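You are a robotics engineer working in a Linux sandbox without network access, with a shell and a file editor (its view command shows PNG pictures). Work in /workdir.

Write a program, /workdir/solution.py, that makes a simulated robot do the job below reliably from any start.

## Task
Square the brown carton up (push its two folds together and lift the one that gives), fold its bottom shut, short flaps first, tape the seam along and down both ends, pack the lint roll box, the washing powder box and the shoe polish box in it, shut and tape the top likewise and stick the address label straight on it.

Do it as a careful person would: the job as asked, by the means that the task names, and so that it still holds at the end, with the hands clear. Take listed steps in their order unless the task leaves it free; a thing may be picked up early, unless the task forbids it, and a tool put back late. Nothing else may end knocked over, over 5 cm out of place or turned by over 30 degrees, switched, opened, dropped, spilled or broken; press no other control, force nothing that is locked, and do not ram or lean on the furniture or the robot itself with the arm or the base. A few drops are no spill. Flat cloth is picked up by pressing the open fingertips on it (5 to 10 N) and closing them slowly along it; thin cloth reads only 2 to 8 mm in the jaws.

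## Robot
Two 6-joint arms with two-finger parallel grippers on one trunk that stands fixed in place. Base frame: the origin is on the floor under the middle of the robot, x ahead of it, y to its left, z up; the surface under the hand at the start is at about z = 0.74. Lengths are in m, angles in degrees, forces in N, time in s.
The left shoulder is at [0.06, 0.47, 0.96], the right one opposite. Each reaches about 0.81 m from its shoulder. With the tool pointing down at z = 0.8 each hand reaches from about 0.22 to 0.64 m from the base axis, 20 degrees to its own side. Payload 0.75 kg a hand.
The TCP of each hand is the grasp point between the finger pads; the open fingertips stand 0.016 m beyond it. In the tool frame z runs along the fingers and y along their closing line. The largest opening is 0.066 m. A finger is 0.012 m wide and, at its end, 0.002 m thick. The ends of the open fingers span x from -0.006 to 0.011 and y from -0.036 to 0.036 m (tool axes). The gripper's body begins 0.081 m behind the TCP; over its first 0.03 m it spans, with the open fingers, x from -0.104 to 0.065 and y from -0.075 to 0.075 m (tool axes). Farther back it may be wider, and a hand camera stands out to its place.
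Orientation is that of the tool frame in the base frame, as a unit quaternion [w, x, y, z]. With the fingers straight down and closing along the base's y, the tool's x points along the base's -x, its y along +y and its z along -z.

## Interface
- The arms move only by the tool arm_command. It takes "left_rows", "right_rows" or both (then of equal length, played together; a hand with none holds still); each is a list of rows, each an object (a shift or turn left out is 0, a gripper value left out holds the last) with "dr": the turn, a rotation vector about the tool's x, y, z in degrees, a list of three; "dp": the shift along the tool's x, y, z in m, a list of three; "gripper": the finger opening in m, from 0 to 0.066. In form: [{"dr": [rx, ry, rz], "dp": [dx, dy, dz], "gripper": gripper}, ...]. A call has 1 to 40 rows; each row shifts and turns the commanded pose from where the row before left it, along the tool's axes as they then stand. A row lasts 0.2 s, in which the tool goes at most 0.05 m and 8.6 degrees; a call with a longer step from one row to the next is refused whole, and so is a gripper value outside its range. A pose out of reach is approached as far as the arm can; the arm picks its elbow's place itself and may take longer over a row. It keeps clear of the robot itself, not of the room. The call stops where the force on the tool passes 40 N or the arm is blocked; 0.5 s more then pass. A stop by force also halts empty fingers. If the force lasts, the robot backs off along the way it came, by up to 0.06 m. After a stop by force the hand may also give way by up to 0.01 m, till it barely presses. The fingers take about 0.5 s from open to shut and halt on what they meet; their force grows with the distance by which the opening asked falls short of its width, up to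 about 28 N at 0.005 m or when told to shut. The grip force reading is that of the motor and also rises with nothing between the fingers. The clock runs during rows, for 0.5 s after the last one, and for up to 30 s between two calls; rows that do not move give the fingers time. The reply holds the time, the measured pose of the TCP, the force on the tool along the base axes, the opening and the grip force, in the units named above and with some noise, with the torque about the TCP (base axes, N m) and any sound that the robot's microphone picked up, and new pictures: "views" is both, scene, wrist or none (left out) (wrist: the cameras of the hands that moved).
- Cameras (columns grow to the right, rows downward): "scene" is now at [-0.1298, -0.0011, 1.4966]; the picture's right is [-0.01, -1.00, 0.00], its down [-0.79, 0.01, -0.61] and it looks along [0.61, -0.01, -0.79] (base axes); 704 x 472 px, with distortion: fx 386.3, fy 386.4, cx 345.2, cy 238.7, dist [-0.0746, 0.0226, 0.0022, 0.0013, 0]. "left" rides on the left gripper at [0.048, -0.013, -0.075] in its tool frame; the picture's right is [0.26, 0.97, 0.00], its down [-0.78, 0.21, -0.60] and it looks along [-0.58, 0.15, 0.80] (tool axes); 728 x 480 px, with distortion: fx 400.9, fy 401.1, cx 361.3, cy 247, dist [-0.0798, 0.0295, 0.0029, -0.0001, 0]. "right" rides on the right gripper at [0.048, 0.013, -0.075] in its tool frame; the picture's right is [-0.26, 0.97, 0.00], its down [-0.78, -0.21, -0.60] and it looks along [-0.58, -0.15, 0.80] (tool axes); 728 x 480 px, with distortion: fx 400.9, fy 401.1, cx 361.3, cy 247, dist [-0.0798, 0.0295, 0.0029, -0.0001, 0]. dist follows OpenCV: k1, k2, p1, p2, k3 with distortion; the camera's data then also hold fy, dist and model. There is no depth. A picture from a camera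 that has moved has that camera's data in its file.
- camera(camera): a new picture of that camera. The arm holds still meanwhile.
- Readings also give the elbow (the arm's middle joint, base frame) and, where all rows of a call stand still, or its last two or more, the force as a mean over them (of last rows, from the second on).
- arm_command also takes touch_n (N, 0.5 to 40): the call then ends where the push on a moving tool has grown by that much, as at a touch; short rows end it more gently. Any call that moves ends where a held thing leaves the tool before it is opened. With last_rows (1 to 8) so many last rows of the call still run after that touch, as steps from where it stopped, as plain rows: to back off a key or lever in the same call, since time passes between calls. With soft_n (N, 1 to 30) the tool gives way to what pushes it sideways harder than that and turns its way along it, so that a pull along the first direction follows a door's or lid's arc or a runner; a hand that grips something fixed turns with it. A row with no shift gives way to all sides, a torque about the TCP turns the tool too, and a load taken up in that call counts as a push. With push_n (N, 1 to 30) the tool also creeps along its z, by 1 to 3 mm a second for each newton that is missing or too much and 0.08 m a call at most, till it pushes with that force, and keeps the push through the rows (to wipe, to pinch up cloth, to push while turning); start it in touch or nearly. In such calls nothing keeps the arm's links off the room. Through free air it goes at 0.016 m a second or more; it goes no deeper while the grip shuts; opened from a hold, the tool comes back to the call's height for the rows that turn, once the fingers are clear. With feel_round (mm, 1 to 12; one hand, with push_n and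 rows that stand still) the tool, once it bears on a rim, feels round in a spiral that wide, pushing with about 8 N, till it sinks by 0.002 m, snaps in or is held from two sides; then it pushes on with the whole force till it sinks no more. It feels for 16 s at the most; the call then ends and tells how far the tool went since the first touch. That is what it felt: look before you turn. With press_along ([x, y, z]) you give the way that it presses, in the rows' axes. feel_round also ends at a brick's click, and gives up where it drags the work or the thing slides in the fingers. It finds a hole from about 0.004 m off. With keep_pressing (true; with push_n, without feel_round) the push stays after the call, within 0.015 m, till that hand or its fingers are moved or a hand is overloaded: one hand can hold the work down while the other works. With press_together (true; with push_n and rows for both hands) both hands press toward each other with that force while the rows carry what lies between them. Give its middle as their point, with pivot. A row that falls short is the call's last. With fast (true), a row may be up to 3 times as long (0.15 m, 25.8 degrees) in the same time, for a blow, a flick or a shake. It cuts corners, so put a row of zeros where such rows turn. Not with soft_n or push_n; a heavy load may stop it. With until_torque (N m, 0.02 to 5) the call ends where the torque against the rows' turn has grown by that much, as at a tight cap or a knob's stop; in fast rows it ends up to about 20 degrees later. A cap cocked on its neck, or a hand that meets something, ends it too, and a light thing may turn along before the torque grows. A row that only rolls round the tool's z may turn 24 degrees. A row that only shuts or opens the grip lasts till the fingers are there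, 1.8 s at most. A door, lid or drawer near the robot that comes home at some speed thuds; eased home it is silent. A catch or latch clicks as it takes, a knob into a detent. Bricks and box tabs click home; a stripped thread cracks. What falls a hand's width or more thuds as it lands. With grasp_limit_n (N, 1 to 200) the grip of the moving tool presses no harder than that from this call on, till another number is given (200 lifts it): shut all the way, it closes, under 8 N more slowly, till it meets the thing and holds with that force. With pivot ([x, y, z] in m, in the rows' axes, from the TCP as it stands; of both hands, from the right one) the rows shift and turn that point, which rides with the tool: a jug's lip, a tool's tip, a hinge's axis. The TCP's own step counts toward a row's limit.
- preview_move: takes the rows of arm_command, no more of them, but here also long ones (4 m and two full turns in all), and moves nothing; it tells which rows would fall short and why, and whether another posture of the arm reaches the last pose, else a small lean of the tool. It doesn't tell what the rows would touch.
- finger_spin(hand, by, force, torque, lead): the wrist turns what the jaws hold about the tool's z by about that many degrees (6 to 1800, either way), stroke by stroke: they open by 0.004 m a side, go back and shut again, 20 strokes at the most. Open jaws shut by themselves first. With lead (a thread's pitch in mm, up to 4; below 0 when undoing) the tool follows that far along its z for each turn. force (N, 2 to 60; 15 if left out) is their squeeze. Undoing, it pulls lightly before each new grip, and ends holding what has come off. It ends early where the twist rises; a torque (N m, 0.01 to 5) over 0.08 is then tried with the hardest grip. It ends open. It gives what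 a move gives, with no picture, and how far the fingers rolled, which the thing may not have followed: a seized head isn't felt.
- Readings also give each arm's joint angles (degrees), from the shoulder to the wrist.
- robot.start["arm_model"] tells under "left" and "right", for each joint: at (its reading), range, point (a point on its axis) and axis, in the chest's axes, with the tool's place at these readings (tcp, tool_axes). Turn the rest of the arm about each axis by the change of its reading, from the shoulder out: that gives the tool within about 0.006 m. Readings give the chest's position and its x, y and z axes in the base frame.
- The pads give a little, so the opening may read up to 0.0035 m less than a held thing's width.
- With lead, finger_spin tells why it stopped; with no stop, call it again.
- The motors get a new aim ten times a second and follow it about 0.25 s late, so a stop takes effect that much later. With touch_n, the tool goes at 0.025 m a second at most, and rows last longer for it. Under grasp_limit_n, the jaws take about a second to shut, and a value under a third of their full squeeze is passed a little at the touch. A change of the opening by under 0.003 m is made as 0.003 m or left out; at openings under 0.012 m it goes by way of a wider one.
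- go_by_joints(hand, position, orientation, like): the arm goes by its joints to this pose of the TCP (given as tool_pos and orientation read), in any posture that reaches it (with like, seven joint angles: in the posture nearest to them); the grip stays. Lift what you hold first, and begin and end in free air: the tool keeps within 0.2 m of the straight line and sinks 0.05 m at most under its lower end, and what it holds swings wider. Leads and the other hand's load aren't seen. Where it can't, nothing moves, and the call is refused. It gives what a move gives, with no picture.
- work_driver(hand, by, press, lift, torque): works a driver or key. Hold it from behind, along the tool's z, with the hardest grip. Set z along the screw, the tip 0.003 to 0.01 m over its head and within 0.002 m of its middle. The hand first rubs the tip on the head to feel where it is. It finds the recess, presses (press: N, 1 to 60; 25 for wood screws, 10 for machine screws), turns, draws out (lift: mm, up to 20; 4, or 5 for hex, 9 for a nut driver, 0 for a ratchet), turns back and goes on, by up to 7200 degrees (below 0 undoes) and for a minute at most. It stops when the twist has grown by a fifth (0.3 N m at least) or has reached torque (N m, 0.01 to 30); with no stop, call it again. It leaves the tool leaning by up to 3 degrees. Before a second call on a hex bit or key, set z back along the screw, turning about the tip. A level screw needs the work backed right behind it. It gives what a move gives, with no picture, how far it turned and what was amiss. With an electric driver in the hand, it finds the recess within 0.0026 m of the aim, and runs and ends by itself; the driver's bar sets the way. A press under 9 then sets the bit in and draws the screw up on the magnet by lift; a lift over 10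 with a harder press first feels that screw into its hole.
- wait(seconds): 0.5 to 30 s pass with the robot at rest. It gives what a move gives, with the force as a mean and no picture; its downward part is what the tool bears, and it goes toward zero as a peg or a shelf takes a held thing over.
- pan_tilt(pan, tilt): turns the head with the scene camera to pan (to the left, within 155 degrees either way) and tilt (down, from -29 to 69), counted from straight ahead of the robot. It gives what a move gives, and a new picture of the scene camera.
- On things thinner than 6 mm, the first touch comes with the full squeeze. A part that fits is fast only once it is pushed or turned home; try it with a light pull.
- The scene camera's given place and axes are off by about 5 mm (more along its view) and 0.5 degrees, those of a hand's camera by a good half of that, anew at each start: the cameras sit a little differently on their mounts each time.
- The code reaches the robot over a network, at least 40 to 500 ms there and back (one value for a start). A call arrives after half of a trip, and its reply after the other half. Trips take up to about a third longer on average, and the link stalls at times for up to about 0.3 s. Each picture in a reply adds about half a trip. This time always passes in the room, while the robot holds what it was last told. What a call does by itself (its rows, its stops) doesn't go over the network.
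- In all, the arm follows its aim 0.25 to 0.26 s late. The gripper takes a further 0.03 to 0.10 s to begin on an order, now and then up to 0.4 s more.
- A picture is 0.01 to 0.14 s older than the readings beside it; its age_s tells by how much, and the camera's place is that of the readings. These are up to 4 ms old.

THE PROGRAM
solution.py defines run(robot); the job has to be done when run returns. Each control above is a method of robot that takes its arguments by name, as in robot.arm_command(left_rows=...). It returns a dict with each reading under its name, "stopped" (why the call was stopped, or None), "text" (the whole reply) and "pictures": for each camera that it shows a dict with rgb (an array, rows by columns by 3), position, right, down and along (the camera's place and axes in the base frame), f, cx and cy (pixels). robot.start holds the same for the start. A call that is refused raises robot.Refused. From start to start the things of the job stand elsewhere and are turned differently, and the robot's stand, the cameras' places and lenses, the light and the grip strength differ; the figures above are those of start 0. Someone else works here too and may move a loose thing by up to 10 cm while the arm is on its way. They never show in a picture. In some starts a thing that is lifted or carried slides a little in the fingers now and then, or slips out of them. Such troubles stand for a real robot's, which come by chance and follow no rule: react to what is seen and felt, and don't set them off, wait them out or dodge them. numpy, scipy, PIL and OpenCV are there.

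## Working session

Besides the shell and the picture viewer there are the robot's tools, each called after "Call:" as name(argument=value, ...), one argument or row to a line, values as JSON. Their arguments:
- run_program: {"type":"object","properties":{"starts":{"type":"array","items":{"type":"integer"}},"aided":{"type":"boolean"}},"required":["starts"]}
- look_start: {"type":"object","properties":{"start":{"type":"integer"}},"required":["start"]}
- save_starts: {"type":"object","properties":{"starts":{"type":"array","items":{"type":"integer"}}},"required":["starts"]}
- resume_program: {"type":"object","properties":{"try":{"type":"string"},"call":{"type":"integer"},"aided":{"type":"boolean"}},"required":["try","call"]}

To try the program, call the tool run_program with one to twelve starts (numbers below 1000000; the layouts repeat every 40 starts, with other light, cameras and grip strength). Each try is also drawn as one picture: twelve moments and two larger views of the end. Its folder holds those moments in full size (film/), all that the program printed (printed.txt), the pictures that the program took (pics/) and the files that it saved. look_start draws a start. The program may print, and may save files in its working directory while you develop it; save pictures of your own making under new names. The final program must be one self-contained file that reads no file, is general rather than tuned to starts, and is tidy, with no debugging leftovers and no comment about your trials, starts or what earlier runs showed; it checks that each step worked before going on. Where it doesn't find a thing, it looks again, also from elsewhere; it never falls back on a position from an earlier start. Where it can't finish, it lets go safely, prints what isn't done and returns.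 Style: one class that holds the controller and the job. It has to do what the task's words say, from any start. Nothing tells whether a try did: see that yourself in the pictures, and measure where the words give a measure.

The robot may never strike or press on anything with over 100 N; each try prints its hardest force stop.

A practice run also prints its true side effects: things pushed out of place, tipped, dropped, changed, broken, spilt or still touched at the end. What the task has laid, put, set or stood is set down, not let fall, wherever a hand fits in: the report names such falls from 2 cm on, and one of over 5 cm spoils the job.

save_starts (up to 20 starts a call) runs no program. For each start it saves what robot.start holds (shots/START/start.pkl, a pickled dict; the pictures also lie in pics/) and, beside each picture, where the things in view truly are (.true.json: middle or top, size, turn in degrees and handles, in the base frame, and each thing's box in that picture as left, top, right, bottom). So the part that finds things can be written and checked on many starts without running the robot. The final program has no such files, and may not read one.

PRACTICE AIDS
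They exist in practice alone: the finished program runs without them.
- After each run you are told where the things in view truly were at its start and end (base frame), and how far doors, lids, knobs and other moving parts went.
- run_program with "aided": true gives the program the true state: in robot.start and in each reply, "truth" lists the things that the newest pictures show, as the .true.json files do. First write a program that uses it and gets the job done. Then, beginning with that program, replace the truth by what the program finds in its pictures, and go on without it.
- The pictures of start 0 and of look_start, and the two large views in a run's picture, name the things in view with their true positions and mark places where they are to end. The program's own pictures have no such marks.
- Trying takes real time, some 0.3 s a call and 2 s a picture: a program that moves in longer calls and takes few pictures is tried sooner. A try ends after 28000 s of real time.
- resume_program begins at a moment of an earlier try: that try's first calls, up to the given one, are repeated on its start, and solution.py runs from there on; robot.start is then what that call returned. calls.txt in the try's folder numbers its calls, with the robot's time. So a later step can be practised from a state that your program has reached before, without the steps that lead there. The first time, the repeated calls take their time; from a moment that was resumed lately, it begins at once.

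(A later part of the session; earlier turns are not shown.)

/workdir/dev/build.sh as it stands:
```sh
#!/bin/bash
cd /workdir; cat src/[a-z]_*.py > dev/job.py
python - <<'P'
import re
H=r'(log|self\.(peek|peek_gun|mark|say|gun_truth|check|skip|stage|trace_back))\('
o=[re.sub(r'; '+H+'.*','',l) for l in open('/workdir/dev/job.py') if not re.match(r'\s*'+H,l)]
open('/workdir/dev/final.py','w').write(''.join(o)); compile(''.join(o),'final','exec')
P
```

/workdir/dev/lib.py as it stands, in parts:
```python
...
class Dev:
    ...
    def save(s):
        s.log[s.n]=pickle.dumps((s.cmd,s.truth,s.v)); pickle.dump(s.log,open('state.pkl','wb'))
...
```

View /workdir/tmp/m.png

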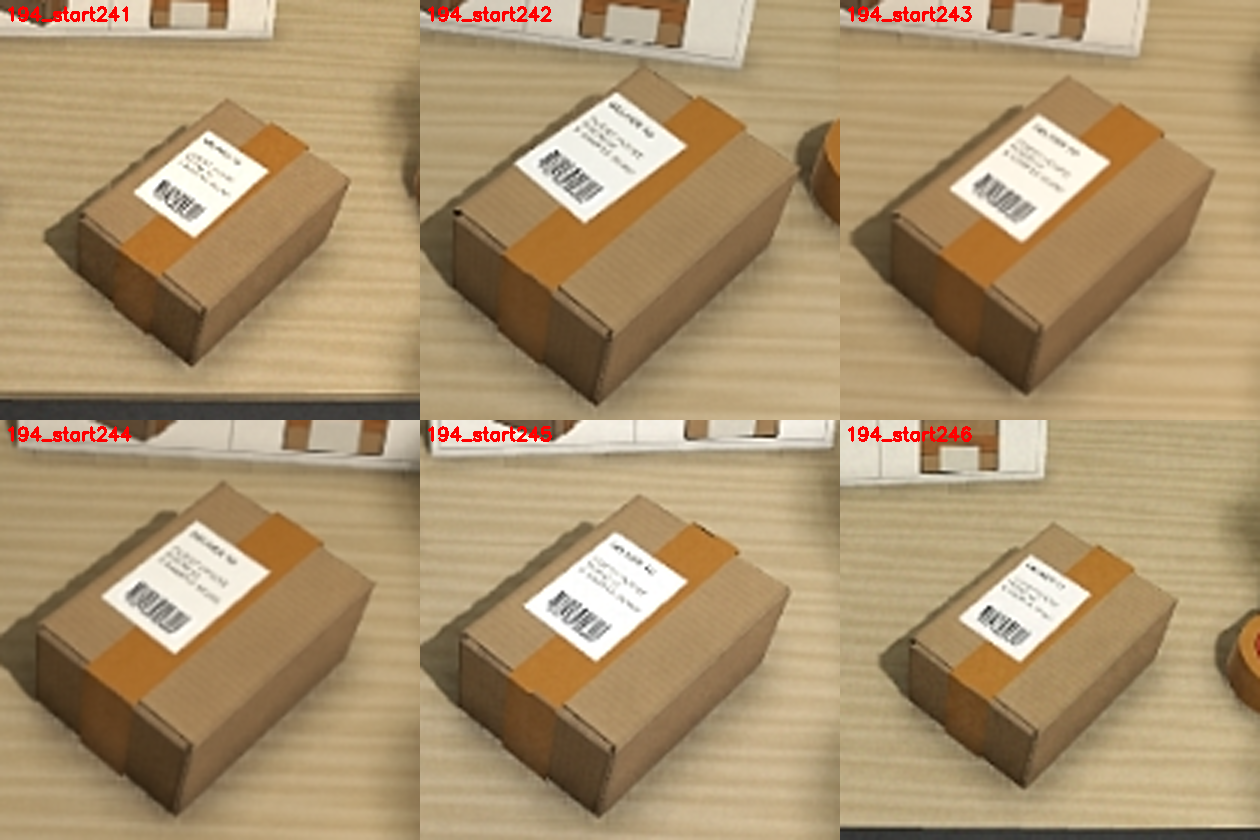

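```bash
cd /workdir && ls tmp | grep -i leaf; ls notes* NOTES* 2>/dev/null; cat src/k_label.py
```

```text
    # The label

    def at_label(self, middle, yaw, hold, lift=0.0, back=0.0, pitch=None):
        """The waypoint that pinches the free end of a label; hold is the hand's skew, pitch and spin."""
        way = heading(yaw + hold[0])
        return at(middle - 0.04 * heading(yaw) + lift * Z - back * way, sloping(way, pitch or hold[1]) @ turn(Z, hold[2]))

    def peeling(self, hold):
        place = self.things["label"]
        return [self.at_label(place[[0, 1, 3]], place[2], hold, *stage)
                for stage in ((0.05, 0.03), (0.006, 0.03), (0, 0), (0.05, -0.005), (0.12, 0))]

    def label_place(self):
        """Where the label belongs: along the seam, toward its left."""
        middle, _, right = self.rim()
        return middle - 0.026 * right, self.carton[2] + 180

    def laying(self, hold, slip=NONE):
        """Waypoints that set the label's drooping end on the carton and unroll the rest from there."""
        middle, yaw = self.label_place()
        middle = middle - turn(Z, yaw) @ vec(0.04 + slip[0], slip[1], 0) + 0.04 * heading(yaw - slip[2])
        return [self.at_label(middle, yaw - slip[2], hold, *stage) for stage in (
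            (0.11, -0.013, 12), (0.07, -0.013, 12), (0.043, -0.013, 12), (0.03, -0.007, 18), (0.018, -0.002, 24), (0.008, 0, 26))]

    def pinch_label(self, hold):
        """Pinches the label's free end, farther out if the fingers catch the feeder's lip with it."""
        place = self.things["label"]
        self.go("left", self.peeling(hold)[1])
        self.settle("left")
        for _ in range(3):
            self.pinch("left", self.peeling(hold)[2:3])
            self.call("wait", seconds=0.5); log("lip", self.width("left"))
            if self.width("left") < 0.003:
                return
            self.set_grip("left", 0.035)
            place[:2] -= 0.006 * heading(place[2])[:2]
        raise Failed("the label's end can't be pinched")

    def take_label(self):
        """Peels the label off its feeder by the free end, and tells how the hand holds it."""
        for _ in range(3):
            self.locate("label")
            holds = [(skew, pitch, spin) for skew in (0, -20, 20, -40, 40) for pitch in (18, 28, 38) for spin in (90, -90)]
            hold = next((hold for hold in holds
                         if self.workable("left", self.peeling(hold), 0.008, ignore=["label"], opening=0.035)
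                         and self.workable("left", self.laying(hold), ignore=["carton"])), None)
            if hold is None:
                raise Failed("the label is out of reach")
            self.approach("left", self.peeling(hold), 0.035)
            if self.refine("label", "left", "scene"):
                self.pinch_label(hold)
                self.go("left", *self.peeling(hold)[3:], step=0.006)
                self.held["left"] = rod(0.05 * Z, 0.085 * Z, 0.05, 2)
                return hold
        raise Failed("the label doesn't stay in its place")

    def label_slip(self, hold):
        """How far the held label lies along and across from where it was pinched, and how it is turned."""
        tip, yaw = self.point("left"), azimuth(self.pose("left")[1][:, 2]) - hold[0]
        self.held["left"] = np.zeros((0, 4))
        views, slip = [self.look()], (0, 0, 0, 16)
        for spread in ((0.008, 0.012, 12, 3), (0.004, 0.004, 4, 3)):
            slip, quality = fit(views, hanging_label(tip, yaw), slip, spread, "white")
        log("label slip", slip, quality); self.say("address label")
        if quality < 0.15:
            raise Failed("the label is not in the fingers")
        return slip[:3]

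    def dabbing(self, middle, yaw, stations):
        """Waypoints that press the right fingertips on the label at stations along it; wiping would drag the carton."""
        spots = [at(middle + s * heading(yaw), sloping(heading(yaw + 170), 60), TIP_EDGE, -6 * Z) for s in stations]
        return [shifted(spots[0], 0.05 * Z)] + [waypoint for spot in spots for waypoint in (
            shifted(spot, 0.01 * Z), shifted(spot, NONE), spot, spot, shifted(spot, 0.012 * Z))]

    def label_on_carton(self):
        """The middle and heading of the label on the carton."""
        view, (middle, yaw) = self.look(), self.label_place()
        place = best_fit([fit([view], label_model, (*middle[:2], yaw + twist, middle[2]), (0.02, 0.02, 10, 1e-4), "white")
                          for twist in (0, -12, 12)], 0.3)
        log("label", place, middle, yaw); self.say("address label")
        if place is None:
            raise Failed("the label is not on the carton")
        return place[[0, 1, 3]], place[2]

    def stick_label(self):
        """Lays the label on the carton, presses it down all over and checks that it sits straight."""
        hold = self.take_label()
        self.go("left", self.get_ready(lambda: {"left": self.laying(hold)}, None)["left"][1])
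        self.settle("left"); self.mark("over")
        path = self.laying(hold, self.label_slip(hold))
        self.go("left", path[1])
        self.settle("left")
        self.go("left", *path[2:], step=0.005, hold=1)
        path = self.dabbing(*self.label_place(), [0.025])
        self.approach("right", path, 0.035)
        self.go("right", *path[1:-1], step=0.008)
        self.set_grip("left", 0.012)
        self.shift("left", -0.06 * self.aim["left"][1][:, 2] * (1, 1, 0.3), step=0.005)
        self.go("right", path[-1], path[0])
        self.find_carton()
        for opening in (0.056, 0.018):
            path = self.dabbing(*self.label_on_carton(), np.linspace(0.052, -0.052, 10))
            self.approach("right", path, opening)
            self.settle("right")
            self.go("right", *path[1:], path[0], step=0.01)
            self.find_carton()
        middle, yaw = self.label_on_carton()
        reach = np.abs((middle - self.rim()[0]) @ turn(Z, yaw))[:2] + LABEL / 2
        if abs(wrap(yaw - self.carton[2], 180)) > 5 or np.any(reach > (LONG, SHORT)):
            raise Failed("the label sits askew")
```

```bash
cd /workdir && python - <<'E'
import glob,re,cv2,numpy as np
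from PIL import Image
f=sorted(glob.glob('runs/194_start242/pics/*_scene.png'),key=lambda s:int(re.search(r'(\d+)_scene',s).group(1)))[-1]
im=np.array(Image.open(f).convert('RGB'))
Image.fromarray(cv2.resize(im[30:190,300:500],None,fx=5,fy=5,interpolation=cv2.INTER_CUBIC)).save('tmp/m.png')
E
```

```text
(no output)
```

View /workdir/tmp/m.png

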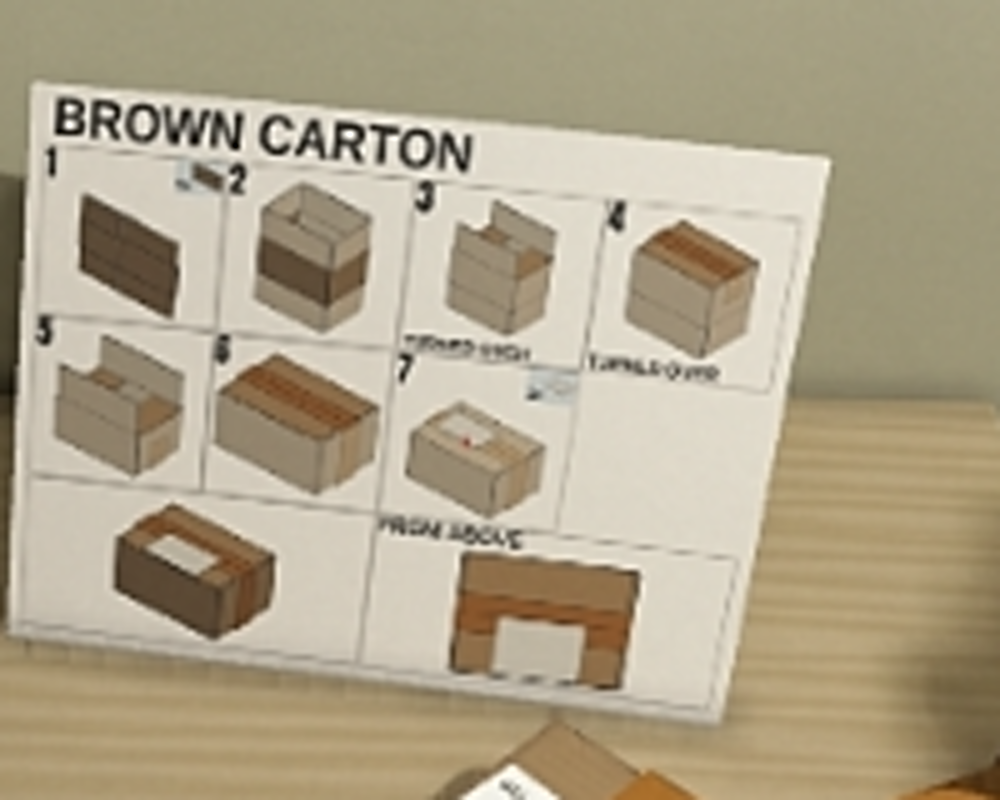

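Call:
run_program(
  starts=[248,251,255,259,266,270],
)

```text
start 248: the program ran to its end; ended at 1937 s after 935 calls; force stops 0; side effects: none; picture: runs/195_start248/film.png
truly, at the start (base frame, m): lint roll box middle [0.622, 0.041, 0.763], turned -81.0 degrees; brown carton inside top [0.357, -0.042, 0.818], turned -78.0 degrees; washing powder box middle [0.623, -0.125, 0.76], turned 132.0 degrees; shoe polish box middle [0.661, -0.253, 0.758], turned 29.0 degrees; address label middle [0.47, 0.205, 0.815], turned -69.0 degrees; brown carton back bottom flap middle [0.346, -0.198, 0.751], turned to 0.0 degrees (shut 90.0, open 0.0); brown carton back wall middle [0.433, -0.179, 0.751], turned to 178.0 degrees (shut 90.0, open 0.0); brown carton back top flap middle [0.52, -0.16, 0.751], turned to 0.0 degrees (shut 90.0, open 0.0); brown carton front bottom flap middle [0.314, -0.051, 0.742], turned to 0.0 degrees (shut 90.0, open 0.0); brown carton left bottom flap middle [0.311, -0.016, 0.748], turned to 0.0 degrees (shut 90.0, open 0.0); brown carton left wall middle [0.394, 0.002, 0.748], turned to 2.0 degrees (shut 90.0, open 0.0); red tape gun middle [0.421, -0.394, 0.769], turned 2.0 degrees; brown carton front top flap middle [0.488, -0.014, 0.742], turned to 0.0 degrees (shut 90.0, open 0.0); brown carton left top flap middle [0.477, 0.02, 0.748], turned to 0.0 degrees (shut 90.0, open 0.0); twin castor middle [0.555, 0.558, 0.784], turned -90.0 degrees; twin castor middle [0.555, 0.482, 0.784], turned -90.0 degrees
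truly, at the end (base frame, m): address label middle [0.404, -0.121, 0.845], turned -133.0 degrees; red tape gun middle [0.415, -0.398, 0.769], turned 0.0 degrees; twin castor middle [0.555, 0.558, 0.784], turned -90.0 degrees; twin castor middle [0.555, 0.482, 0.784], turned -90.0 degrees; twin castor middle [0.635, 0.558, 0.784], turned -90.0 degrees; twin castor middle [0.635, 0.482, 0.784], turned -90.0 degrees; brown carton back top flap middle [0.365, -0.171, 0.843], turned to 90.2 degrees (shut 90.0, open 0.0); castor block middle [0.595, 0.53, 0.753], turned -90.0 degrees; brown carton back wall middle [0.338, -0.198, 0.792], turned to 90.8 degrees (shut 90.0, open 0.0)
truly, parts that move: brown carton back bottom flap turns from 90 (shut) to 0 (open) degrees: 0 at the start, -8.9 to 90.3 on the way, 90.1 at the end; brown carton back wall turns from 90 (shut) to 0 (open) degrees: 178 at the start, 45 to 178 on the way, 90.8 at the end; brown carton back top flap turns from 90 (shut) to 0 (open) degrees: 0 at the start, -1.8 to 90.3 on the way, 90.2 at the end; brown carton front bottom flap turns from 90 (shut) to 0 (open) degrees: 0 at the start, -1.9 to 90.6 on the way, 90 at the end; brown carton left bottom flap turns from 90 (shut) to 0 (open) degrees: 0 at the start, -14.2 to 96.1 on the way, 89.8 at the end; brown carton left wall turns from 90 (shut) to 0 (open) degrees: 2 at the start, 2 to 135 on the way, 89.2 at the end; brown carton front top flap turns from 90 (shut) to 0 (open) degrees: 0 at the start, -74.5 to 90.3 on the way, 90.3 at the end; brown carton left top flap turns from 90 (shut) to 0 (open) degrees: 0 at the start, -14.9 to 91.7 on the way, 89.9 at the end

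start 251: the program ran to its end; ended at 1408 s after 723 calls; force stops 1, the hardest at 41 N; side effects: none; picture: runs/195_start251/film.png
truly, at the start (base frame, m): brown carton middle [0.385, 0.077, 0.742], turned -99.0 degrees; lint roll box middle [0.61, 0.091, 0.763], turned 134.0 degrees; brown carton inside top [0.341, 0.084, 0.818], turned -99.0 degrees; washing powder box middle [0.5, 0.282, 0.76], turned -92.0 degrees; shoe polish box middle [0.57, -0.087, 0.758], turned -52.0 degrees; address label middle [0.6, 0.289, 0.815], turned -94.0 degrees; brown carton back wall middle [0.36, -0.071, 0.751], turned to 178.0 degrees (shut 90.0, open 0.0); brown carton back bottom flap middle [0.273, -0.056, 0.751], turned to 0.0 degrees (shut 90.0, open 0.0); brown carton back top flap middle [0.448, -0.086, 0.751], turned to 0.0 degrees (shut 90.0, open 0.0); brown carton front bottom flap middle [0.298, 0.091, 0.742], turned to 0.0 degrees (shut 90.0, open 0.0); brown carton front top flap middle [0.473, 0.062, 0.742], turned to 0.0 degrees (shut 90.0, open 0.0); brown carton left wall middle [0.391, 0.111, 0.748], turned to 2.0 degrees (shut 90.0, open 0.0); brown carton left bottom flap middle [0.307, 0.125, 0.748], turned to 0.0 degrees (shut 90.0, open 0.0); brown carton left top flap middle [0.475, 0.097, 0.748], turned to 0.0 degrees (shut 90.0, open 0.0); label feeder middle [0.626, 0.287, 0.777], turned -94.0 degrees; twin castor middle [0.555, 0.532, 0.784], turned -90.0 degrees
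truly, at the end (base frame, m): brown carton middle [0.448, -0.078, 0.792], turned -45.0 degrees; shoe polish box middle [0.417, -0.13, 0.763], turned -44.0 degrees; address label middle [0.6, 0.289, 0.815], turned -94.0 degrees; twin castor middle [0.555, 0.532, 0.784], turned -90.0 degrees; twin castor middle [0.555, 0.608, 0.784], turned -90.0 degrees; brown carton back top flap middle [0.363, -0.167, 0.866], turned to 53.2 degrees (shut 90.0, open 0.0); twin castor middle [0.635, 0.532, 0.784], turned -90.0 degrees; castor block middle [0.595, 0.58, 0.753], turned -90.0 degrees; twin castor middle [0.635, 0.608, 0.784], turned -90.0 degrees; brown carton right top flap middle [0.447, -0.186, 0.834], turned to 97.9 degrees (shut 90.0, open 0.0); brown carton right wall middle [0.474, -0.212, 0.792], turned to 89.0 degrees (shut 90.0, open 0.0); brown carton back wall middle [0.342, -0.189, 0.792], turned to 91.0 degrees (shut 90.0, open 0.0)
truly, parts that move: brown carton back wall turns from 90 (shut) to 0 (open) degrees: 178 at the start, 45 to 178 on the way, 91 at the end; brown carton back bottom flap turns from 90 (shut) to 0 (open) degrees: 0 at the start, -9.7 to 90.3 on the way, 90.1 at the end; brown carton back top flap turns from 90 (shut) to 0 (open) degrees: 0 at the start, -0.7 to 90.7 on the way, 53.2 at the end; brown carton front bottom flap turns from 90 (shut) to 0 (open) degrees: 0 at the start, 0 to 90.9 on the way, 90 at the end; brown carton front top flap turns from 90 (shut) to 0 (open) degrees: 0 at the start, -86.6 to 90.3 on the way, 52.4 at the end; brown carton left wall turns from 90 (shut) to 0 (open) degrees: 2 at the start, 2 to 135 on the way, 89 at the end; brown carton left bottom flap turns from 90 (shut) to 0 (open) degrees: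 0 at the start, -13.4 to 102.4 on the way, 89.7 at the end; brown carton left top flap turns from 90 (shut) to 0 (open) degrees: 0 at the start, -14.5 to 100.3 on the way, 87.9 at the end
Stopped: the tape doesn't take on the far end. Not done: tape the top, stick the label on, put the tape gun back

start 255: the program ran to its end; ended at 1961 s after 854 calls; force stops 0; side effects: none; picture: runs/195_start255/film.png
truly, at the start (base frame, m): brown carton middle [0.355, -0.095, 0.742], turned -90.0 degrees; lint roll box middle [0.576, -0.011, 0.763], turned -45.0 degrees; brown carton inside top [0.31, -0.095, 0.818], turned -90.0 degrees; washing powder box middle [0.545, -0.139, 0.76], turned -5.0 degrees; shoe polish box middle [0.574, -0.276, 0.758], turned -167.0 degrees; address label middle [0.5, 0.12, 0.815], turned -90.0 degrees; brown carton back wall middle [0.355, -0.245, 0.751], turned to 178.0 degrees (shut 90.0, open 0.0); brown carton back bottom flap middle [0.266, -0.245, 0.751], turned to 0.0 degrees (shut 90.0, open 0.0); brown carton left wall middle [0.355, -0.06, 0.748], turned to 2.0 degrees (shut 90.0, open 0.0); brown carton back top flap middle [0.444, -0.245, 0.751], turned to 0.0 degrees (shut 90.0, open 0.0); brown carton left bottom flap middle [0.27, -0.06, 0.748], turned to 0.0 degrees (shut 90.0, open 0.0); label feeder middle [0.526, 0.12, 0.777], turned -90.0 degrees; brown carton left top flap middle [0.44, -0.06, 0.748], turned to 0.0 degrees (shut 90.0, open 0.0); brown carton front bottom flap middle [0.266, -0.095, 0.742], turned to 0.0 degrees (shut 90.0, open 0.0); brown carton front top flap middle [0.444, -0.095, 0.742], turned to 0.0 degrees (shut 90.0, open 0.0); red tape gun middle [0.394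, -0.503, 0.769], turned 5.0 degrees
truly, at the end (base frame, m): brown carton middle [0.448, -0.08, 0.792], turned -45.0 degrees; address label middle [0.41, -0.116, 0.845], turned -134.0 degrees; red tape gun middle [0.388, -0.506, 0.769], turned 4.0 degrees; twin castor middle [0.505, 0.459, 0.784], turned -90.0 degrees; twin castor middle [0.505, 0.383, 0.784], turned -90.0 degrees; twin castor middle [0.585, 0.459, 0.784], turned -90.0 degrees; castor block middle [0.545, 0.43, 0.753], turned -90.0 degrees; twin castor middle [0.585, 0.383, 0.784], turned -90.0 degrees; brown carton back top flap middle [0.369, -0.164, 0.843], turned to 90.2 degrees (shut 90.0, open 0.0); brown carton back wall middle [0.342, -0.191, 0.792], turned to 91.6 degrees (shut 90.0, open 0.0)
truly, parts that move: brown carton back wall turns from 90 (shut) to 0 (open) degrees: 178 at the start, 46.1 to 178 on the way, 91.6 at the end; brown carton back bottom flap turns from 90 (shut) to 0 (open) degrees: 0 at the start, -22.1 to 90.3 on the way, 90 at the end; brown carton left wall turns from 90 (shut) to 0 (open) degrees: 2 at the start, 2 to 133.9 on the way, 88.4 at the end; brown carton back top flap turns from 90 (shut) to 0 (open) degrees: 0 at the start, -1.5 to 90.3 on the way, 90.2 at the end; brown carton left bottom flap turns from 90 (shut) to 0 (open) degrees: 0 at the start, -13.8 to 94.4 on the way, 89.7 at the end; brown carton left top flap turns from 90 (shut) to 0 (open) degrees: 0 at the start, -14.1 to 91.6 on the way, 89.9 at the end; brown carton front bottom flap turns from 90 (shut) to 0 (open) degrees: 0 at the start, -1.5 to 90.5 on the way, 90 at the end; brown carton front top flap turns from 90 (shut) to 0 (open) degrees: 0 at the start, -80.4 to 90.3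 on the way, 90.2 at the end

start 259: the program ran to its end; ended at 1682 s after 859 calls; force stops 0; side effects: none; picture: runs/195_start259/film.png
truly, at the start (base frame, m): brown carton middle [0.341, -0.028, 0.742], turned -93.0 degrees; lint roll box middle [0.546, 0.043, 0.763], turned -137.0 degrees; brown carton inside top [0.296, -0.026, 0.818], turned -93.0 degrees; washing powder box middle [0.602, -0.115, 0.76], turned -83.0 degrees; shoe polish box middle [0.529, -0.245, 0.758], turned -49.0 degrees; address label middle [0.423, 0.242, 0.815], turned -83.0 degrees; brown carton left wall middle [0.343, 0.007, 0.748], turned to 2.0 degrees (shut 90.0, open 0.0); label feeder middle [0.448, 0.245, 0.777], turned -83.0 degrees; brown carton left bottom flap middle [0.258, 0.011, 0.748], turned to 0.0 degrees (shut 90.0, open 0.0); brown carton left top flap middle [0.428, 0.002, 0.748], turned to 0.0 degrees (shut 90.0, open 0.0); brown carton back wall middle [0.333, -0.178, 0.751], turned to 178.0 degrees (shut 90.0, open 0.0); brown carton front bottom flap middle [0.252, -0.024, 0.742], turned to 0.0 degrees (shut 90.0, open 0.0); brown carton back bottom flap middle [0.244, -0.173, 0.751], turned to 0.0 degrees (shut 90.0, open 0.0); brown carton front top flap middle [0.43, -0.033, 0.742], turned to 0.0 degrees (shut 90.0, open 0.0); brown carton back top flap middle [0.422, -0.183, 0.751], turned to 0.0 degrees (shut 90.0, open 0.0); red tape gun middle [0.395, -0.397, 0.769], turned 0.0 degrees
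truly, at the end (base frame, m): brown carton middle [0.443, -0.089, 0.792], turned -45.0 degrees; shoe polish box middle [0.408, -0.14, 0.761], turned -45.0 degrees; address label middle [0.423, 0.242, 0.815], turned -83.0 degrees; twin castor middle [0.505, 0.482, 0.784], turned -90.0 degrees; twin castor middle [0.505, 0.558, 0.784], turned -90.0 degrees; red tape gun middle [0.39, -0.402, 0.769], turned -3.0 degrees; twin castor middle [0.585, 0.482, 0.784], turned -90.0 degrees; twin castor middle [0.585, 0.558, 0.784], turned -90.0 degrees; castor block middle [0.545, 0.53, 0.753], turned -90.0 degrees; brown carton back top flap middle [0.356, -0.176, 0.866], turned to 53.0 degrees (shut 90.0, open 0.0); brown carton right top flap middle [0.441, -0.196, 0.834], turned to 97.7 degrees (shut 90.0, open 0.0); label feeder middle [0.448, 0.245, 0.777], turned -83.0 degrees; brown carton back wall middle [0.334, -0.198, 0.792], turned to 90.2 degrees (shut 90.0, open 0.0); brown carton right wall middle [0.467, -0.223, 0.792], turned to 89.8 degrees (shut 90.0, open 0.0)
truly, parts that move: brown carton left wall turns from 90 (shut) to 0 (open) degrees: 2 at the start, 2 to 135 on the way, 89.8 at the end; brown carton left bottom flap turns from 90 (shut) to 0 (open) degrees: 0 at the start, -13.3 to 105.2 on the way, 89.8 at the end; brown carton left top flap turns from 90 (shut) to 0 (open) degrees: 0 at the start, -13.9 to 101.5 on the way, 87.2 at the end; brown carton back wall turns from 90 (shut) to 0 (open) degrees: 178 at the start, 45 to 178 on the way, 90.2 at the end; brown carton front bottom flap turns from 90 (shut) to 0 (open) degrees: 0 at the start, -0.6 to 90.9 on the way, 90.1 at the end; brown carton back bottom flap turns from 90 (shut)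 to 0 (open) degrees: 0 at the start, -21.4 to 90.4 on the way, 90.2 at the end; brown carton front top flap turns from 90 (shut) to 0 (open) degrees: 0 at the start, -92 to 90.3 on the way, 51.5 at the end; brown carton back top flap turns from 90 (shut) to 0 (open) degrees: 0 at the start, -2.6 to 91 on the way, 53 at the end
Stopped: the tape doesn't take on the far end. Not done: tape the top, stick the label on, put the tape gun back

start 266: the program ran to its end; ended at 1731 s after 914 calls; force stops 0; side effects: none; picture: runs/195_start266/film.png
truly, at the start (base frame, m): brown carton middle [0.355, 0.055, 0.742], turned -90.0 degrees; lint roll box middle [0.55, 0.105, 0.763], turned -178.0 degrees; brown carton inside top [0.31, 0.055, 0.818], turned -90.0 degrees; washing powder box middle [0.526, -0.03, 0.76], turned 173.0 degrees; shoe polish box middle [0.565, -0.169, 0.758], turned -81.0 degrees; address label middle [0.5, 0.27, 0.815], turned -90.0 degrees; brown carton left wall middle [0.355, 0.09, 0.748], turned to 2.0 degrees (shut 90.0, open 0.0); label feeder middle [0.526, 0.27, 0.777], turned -90.0 degrees; brown carton left top flap middle [0.44, 0.09, 0.748], turned to 0.0 degrees (shut 90.0, open 0.0); brown carton left bottom flap middle [0.27, 0.09, 0.748], turned to 0.0 degrees (shut 90.0, open 0.0); brown carton front top flap middle [0.444, 0.055, 0.742], turned to 0.0 degrees (shut 90.0, open 0.0); brown carton front bottom flap middle [0.266, 0.055, 0.742], turned to 0.0 degrees (shut 90.0, open 0.0); brown carton back wall middle [0.355, -0.095, 0.751], turned to 178.0 degrees (shut 90.0, open 0.0); twin castor middle [0.505, 0.532, 0.784], turned -90.0 degrees; brown carton back top flap middle [0.444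, -0.095, 0.751], turned to 0.0 degrees (shut 90.0, open 0.0); brown carton back bottom flap middle [0.266, -0.095, 0.751], turned to 0.0 degrees (shut 90.0, open 0.0)
truly, at the end (base frame, m): brown carton middle [0.439, -0.069, 0.792], turned -46.0 degrees; address label middle [0.403, -0.108, 0.845], turned -135.0 degrees; twin castor middle [0.505, 0.532, 0.784], turned -90.0 degrees; twin castor middle [0.505, 0.608, 0.784], turned -90.0 degrees; red tape gun middle [0.385, -0.357, 0.769], turned 3.0 degrees; twin castor middle [0.585, 0.532, 0.784], turned -90.0 degrees; twin castor middle [0.585, 0.608, 0.784], turned -90.0 degrees; castor block middle [0.545, 0.58, 0.753], turned -90.0 degrees; brown carton back top flap middle [0.359, -0.153, 0.843], turned to 90.2 degrees (shut 90.0, open 0.0); label feeder middle [0.526, 0.27, 0.777], turned -90.0 degrees
truly, parts that move: brown carton left wall turns from 90 (shut) to 0 (open) degrees: 2 at the start, 2 to 135 on the way, 88.2 at the end; brown carton left top flap turns from 90 (shut) to 0 (open) degrees: 0 at the start, -15.1 to 101.7 on the way, 89.9 at the end; brown carton left bottom flap turns from 90 (shut) to 0 (open) degrees: 0 at the start, -14 to 100.7 on the way, 89.8 at the end; brown carton front top flap turns from 90 (shut) to 0 (open) degrees: 0 at the start, -87.6 to 90.3 on the way, 90.3 at the end; brown carton front bottom flap turns from 90 (shut) to 0 (open) degrees: 0 at the start, -0.3 to 90.7 on the way, 90.1 at the end; brown carton back wall turns from 90 (shut) to 0 (open) degrees: 178 at the start, 45 to 178 on the way, 91.8 at the end; brown carton back top flap turns from 90 (shut) to 0 (open) degrees: 0 at the start, -1.7 to 90.6 on the way, 90.2 at the end; brown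 carton back bottom flap turns from 90 (shut) to 0 (open) degrees: 0 at the start, -8.8 to 90.3 on the way, 90.2 at the end

start 270: the program ran to its end; ended at 1666 s after 880 calls; force stops 0; side effects: none; picture: runs/195_start270/film.png
truly, at the start (base frame, m): lint roll box middle [0.603, 0.163, 0.763], turned -79.0 degrees; brown carton inside top [0.306, 0.039, 0.818], turned -84.0 degrees; washing powder box middle [0.36, 0.244, 0.76], turned 132.0 degrees; shoe polish box middle [0.566, -0.027, 0.758], turned -92.0 degrees; address label middle [0.592, 0.278, 0.815], turned -76.0 degrees; brown carton back bottom flap middle [0.277, -0.114, 0.751], turned to 0.0 degrees (shut 90.0, open 0.0); brown carton back wall middle [0.366, -0.105, 0.751], turned to 178.0 degrees (shut 90.0, open 0.0); brown carton front bottom flap middle [0.262, 0.035, 0.742], turned to 0.0 degrees (shut 90.0, open 0.0); brown carton left bottom flap middle [0.263, 0.07, 0.748], turned to 0.0 degrees (shut 90.0, open 0.0); brown carton left wall middle [0.347, 0.079, 0.748], turned to 2.0 degrees (shut 90.0, open 0.0); brown carton back top flap middle [0.454, -0.097, 0.751], turned to 0.0 degrees (shut 90.0, open 0.0); label feeder middle [0.617, 0.285, 0.777], turned -76.0 degrees; twin castor middle [0.555, 0.533, 0.784], turned -90.0 degrees; brown carton front top flap middle [0.439, 0.053, 0.742], turned to 0.0 degrees (shut 90.0, open 0.0); brown carton left top flap middle [0.432, 0.087, 0.748], turned to 0.0 degrees (shut 90.0, open 0.0); twin castor middle [0.635, 0.533, 0.784], turned -90.0 degrees
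truly, at the end (base frame, m): address label middle [0.393, -0.054, 0.845], turned -128.0 degrees; twin castor middle [0.555, 0.533, 0.784], turned -90.0 degrees; twin castor middle [0.555, 0.609, 0.784], turned -90.0 degrees; red tape gun middle [0.43, -0.324, 0.769], turned 32.0 degrees; twin castor middle [0.635, 0.533, 0.784], turned -90.0 degrees; castor block middle [0.595, 0.58, 0.753], turned -90.0 degrees; twin castor middle [0.635, 0.609, 0.784], turned -90.0 degrees
truly, parts that move: brown carton back bottom flap turns from 90 (shut) to 0 (open) degrees: 0 at the start, -21.5 to 90.3 on the way, 90 at the end; brown carton back wall turns from 90 (shut) to 0 (open) degrees: 178 at the start, 45 to 178 on the way, 91.8 at the end; brown carton front bottom flap turns from 90 (shut) to 0 (open) degrees: 0 at the start, -1.5 to 90.7 on the way, 90 at the end; brown carton left bottom flap turns from 90 (shut) to 0 (open) degrees: 0 at the start, -14.1 to 99.6 on the way, 89.7 at the end; brown carton left wall turns from 90 (shut) to 0 (open) degrees: 2 at the start, 2 to 135 on the way, 88.2 at the end; brown carton back top flap turns from 90 (shut) to 0 (open) degrees: 0 at the start, -1.5 to 90.6 on the way, 90.2 at the end; brown carton front top flap turns from 90 (shut) to 0 (open) degrees: 0 at the start, -83.5 to 90.4 on the way, 90.3 at the end; brown carton left top flap turns from 90 (shut) to 0 (open) degrees: 0 at the start, -14.4 to 100 on the way, 90 at the end
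```

```bash
cd /workdir; cat dev/har.py; cat dev/full.sh; cat dev/mos.py
```

```text
import sys,pickle,re,glob,traceback,os,time
sys.path.insert(0,'/workdir/dev')
import job
from job import *
np.set_printoptions(precision=3,suppress=True,linewidth=220)
_f=[]
def log(*a):
    if not _f: _f.append(open('log.txt','w'))
    _f[0].write(' '.join(str(x) for x in a)+'\n'); _f[0].flush()
job.log=log; job.print=log
class Dev(Packer):
    verbose=0; n=0; done=0; until=11; spy=1
    def __init__(s,robot,resume=None):
        s.truth={}; s.lags=[]; s.marks={}; s.kept=[]
        super().__init__(robot)
        if resume:
            s.marks=pickle.load(open(f'/workdir/runs/{resume[0]}/marks.pkl','rb')); st=pickle.loads(s.marks[resume[1]]); s.__dict__.update(st); s.marks={k:v for k,v in s.marks.items() if k<=resume[1]}
            if s.gun_home is None: s.gun_home=s.things['gun']
            if s.gun_found is None: s.gun_found=s.gun_home
            if 'left_tool_pos' in robot.start: assert np.abs(np.subtract(robot.start['right_tool_pos'],s.reading['right_tool_pos'])).max()<.003,'resume mismatch'
    def mark(s,name=''):
        st={k:v for k,v in s.__dict__.items() if k not in ('robot','marks','verbose','lags','kept','until','spy','once')}; st['reading']={k:v for k,v in s.reading.items() if k!='pictures'}
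        s.marks[s.n]=pickle.dumps(st); pickle.dump(s.marks,open('marks.pkl','wb')); log(f'== mark {s.n} {name} t={s.reading["time"]:.0f}')
    def call(s,control,**a):
        try: r=super().call(control,**a)
        except s.robot.Refused as e: log('REFUSED',control,e); raise
        except GunDropped: s.n+=1; log('GUN DROPPED',s.heard); s.mark('DROPPED'); raise
        s.n+=1
        if r.get('pictures'):
            for t in r.get('truth') or []:
                s.truth[t['name'].replace('brown carton ','')]=t
                if t['name'].endswith('wall') and 'now' in t and 'left wall' in s.truth: s.truth['left wall']={**s.truth['left wall'],'now':180-t['now'] if 'back' in t['name'] else t['now']}
        x=[l for l in r['text'].split('\n') if l and not re.match(r'(time|left_|right_|chest|head pan|(left|right) joints allow|stops so|picture)',l)]
        x=[l[:150] for l in x if control in ('arm_command','wait') or r['stopped']]
        if control=='arm_command':
            for h in HANDS:
                if h+'_rows' in a: s.lags.append((h,s.aim_joints[h],s.aim_joints[h]-s.joints(h),s.drag[h],s.trim[h],s.aim[h][2]))
        if x or (s.verbose and control=='arm_command'): log(f'#{s.n}',*[s.brief(h) for h in HANDS if h+'_rows' in a],*x)
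        return r
    def brief(s,h):
        return f"{h[0]} {s.point(h)} e{((s.aim[h][0]-s.pose(h)[0])*1000).round().astype(int)} F{np.round(s.reading[h+'_force']).astype(int)} w{s.width(h):.3f} q{s.joints(h).round().astype(int)}"
    def shoot(s,camera,head=None):
        v=super().shoot(camera,head); s.kept.append((s.n,{**v,'rgb':cv2.imencode('.jpg',v['rgb'],[cv2.IMWRITE_JPEG_QUALITY,97,cv2.IMWRITE_JPEG_SAMPLING_FACTOR,cv2.IMWRITE_JPEG_SAMPLING_FACTOR_444])[1]},dict(s.truth),dict(s.error),pickle.dumps((s.carton,s.things,s.wood)))); return v
    def say(s,*names):
        o=[]
        for n,t in s.truth.items():
            if 'now' in t and (n=='left wall' or 'flap' in n and abs(t['now'])>1.5): o.append(''.join(w[0] if i!=1 or w=='wall' else w[0].upper() for i,w in enumerate(n.replace('back','Kback').split()[:2]))+f"={t['now']:.0f}")
            elif n in ('brown carton',)+names: o.append(f"{n.split()[-1]}:{t.get('centre',t.get('top'))} y{t['yaw']:.0f} t{t.get('tilt')}")
        log(f'#{s.n} T',' '.join(sorted(o)))
    def check(s):
        o=[]
        for n,p in s.things.items():
            t=s.truth.get({'gun':'red tape gun','label':'address label','flat':'inside'}.get(n,n))
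            if not t or not s.blocks_of(n): continue
            c=vec(*t['top'][:2],0)+turn(Z,t['yaw'])@vec(.075,.045,0) if n=='flat' else t['centre']
            o.append(f"{n[:4]} {(p[0]-c[0])*1000:.0f},{(p[1]-c[1])*1000:.0f},{wrap(p[2]-t['yaw']-90*(n not in('flat','gun')),180):.0f}")
        log('err',*o)
    def gun_truth(s):
        g=s.truth['red tape gun']; p,R,_=s.pose('right'); v=R.T@(np.array(g['centre'])-g['handles'][0]); o=R.T@(np.array(g['centre'])-p)
        sw=np.degrees(np.arctan2(v[0],v[2])); ln=np.degrees(np.arcsin(v[1]/np.linalg.norm(v)))+10.25
        A=gun_in_hand((sw,ln,0,0,0))[1]; rol=p+R@(o+A@ROLLER); c=s.truth['brown carton']; a=heading(c['yaw']+180); a=a*np.sign(a@heading(s.carton[2])); r=np.cross(Z,a)
        m=np.array(c['centre']); m=m-r*.076*np.sign((m-s.rim()[0])@r); m[2]=s.rim()[0][2]
        log(f'#{s.n} T gun sw {sw:.1f} play {ln:.1f} grip',(-A.T@o-GRIP).round(3),'roller s,t,z',vec((rol-m)@a,(rol-m)@r,(rol-m)[2]),f'lean {np.degrees(np.arcsin((R@A)[:,0]@a)):.0f}','C',m[:2],c['yaw'],c.get('tilt'),f"w{s.width('right')} N{s.reading['right_finger_force']:.0f} F{np.dot(s.reading['right_force'],a):.1f},{s.reading['right_force'][2]:.1f}",'e',((s.aim['right'][0]-p)*1000).round().astype(int))
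    def peek_gun(s):
        if s.spy: s.shoot('scene'); s.gun_truth()
    once=0
    def taped(s): return super().taped() or s.once
    def skip(s,l): del l[s.until:]; del l[:s.done]
    def stage(s): s.done+=1; s.mark(f'STAGE{s.done}')
    def trace_back(s): log(' < '.join(f.name for f in traceback.extract_tb(sys.exc_info()[2])[::-1])); s.peek(*GOODS,'address label','red tape gun'); s.mark('FAILED')
    def peek(s,*names,head=None):
        if s.spy: s.shoot('scene',head); s.say(*names)
def find_mark(st):
    F=[]
    for lg in sorted(glob.glob('/workdir/runs/*/log.txt'),reverse=True):
        for n,t in re.findall(r'== mark (\d+) \S* t=(\d+)',open(lg).read()):
            if abs(int(t)-st['time'])<15:
                r=pickle.loads(pickle.load(open(lg[:-7]+'marks.pkl','rb'))[int(n)])['reading']
                F.append((max(np.abs(np.subtract(st[h+'_tool_pos'],r[h+'_tool_pos'])).max() for h in HANDS)+abs(r['time']-st['time'])*2e-4+len(F)*1e-7,lg,int(n)))
    e,lg,n=min(F); log('resumed',lg,n,round(e,4)); return lg.split('/')[3],n
def go(robot,f,resume=None):
    if resume is None and robot.start['time']>5: resume=find_mark(robot.start)
    d=Dev(robot,resume)
    try: f(d)
    except BaseException: log(''.join(traceback.format_exc().splitlines(True)[-7:]))
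    pickle.dump(d.kept,open('kept.pkl','wb')); pickle.dump(d.lags,open('lags.pkl','wb'))
def tip_in_gun(d,tag=''):
    """where the fingertip (tool z=.011) is in the gun's axes, from the handle's centre"""
    d.shoot('scene'); g=d.truth['red tape gun']; p,R,_=d.pose('right'); c,h=np.array(g['centre']),np.array(g['handles'][0])
    v=R.T@(c-h); sw=np.degrees(np.arctan2(v[0],v[2])); o=R.T@(h-p); ax=vec(sin(sw),0,cos(sw)); az=vec(cos(sw),0,-sin(sw)); t=vec(.0025,0,.011)-o
    log(f"#{d.n} {tag} sw {sw:.0f} tip {t@ax*1000:.0f},{t@az*1000:.0f} foot {g['foot_top_z'][0]:.3f} c {c} yaw {g['yaw']} tilt {g['tilt']} w{d.width('right')} N{d.reading['right_finger_force']:.0f} F{np.round(d.reading['right_force'])} e{((d.aim['right'][0]-p)*1000).round()}")
#!/bin/bash
cd /workdir; dev/build.sh; cat > solution.py <<P
import sys; sys.path.insert(0,'/workdir/dev')
from har import *
def f(d):
    ${2:-pass}
    d.work()
def run(robot): go(robot,f,${1:-None})
P
import sys
from PIL import Image
run=sys.argv[1]; fs=sys.argv[2:]
ims=[Image.open(f'/workdir/runs/{run}/pics/{f}.png').convert('RGB') for f in fs]
W=728;H=480
m=Image.new('RGB',(2*W,(len(ims)+1)//2*H))
for i,im in enumerate(ims): m.paste(im,((i%2)*W,(i//2)*H))
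m.save('/workdir/tmp/m.png')
```

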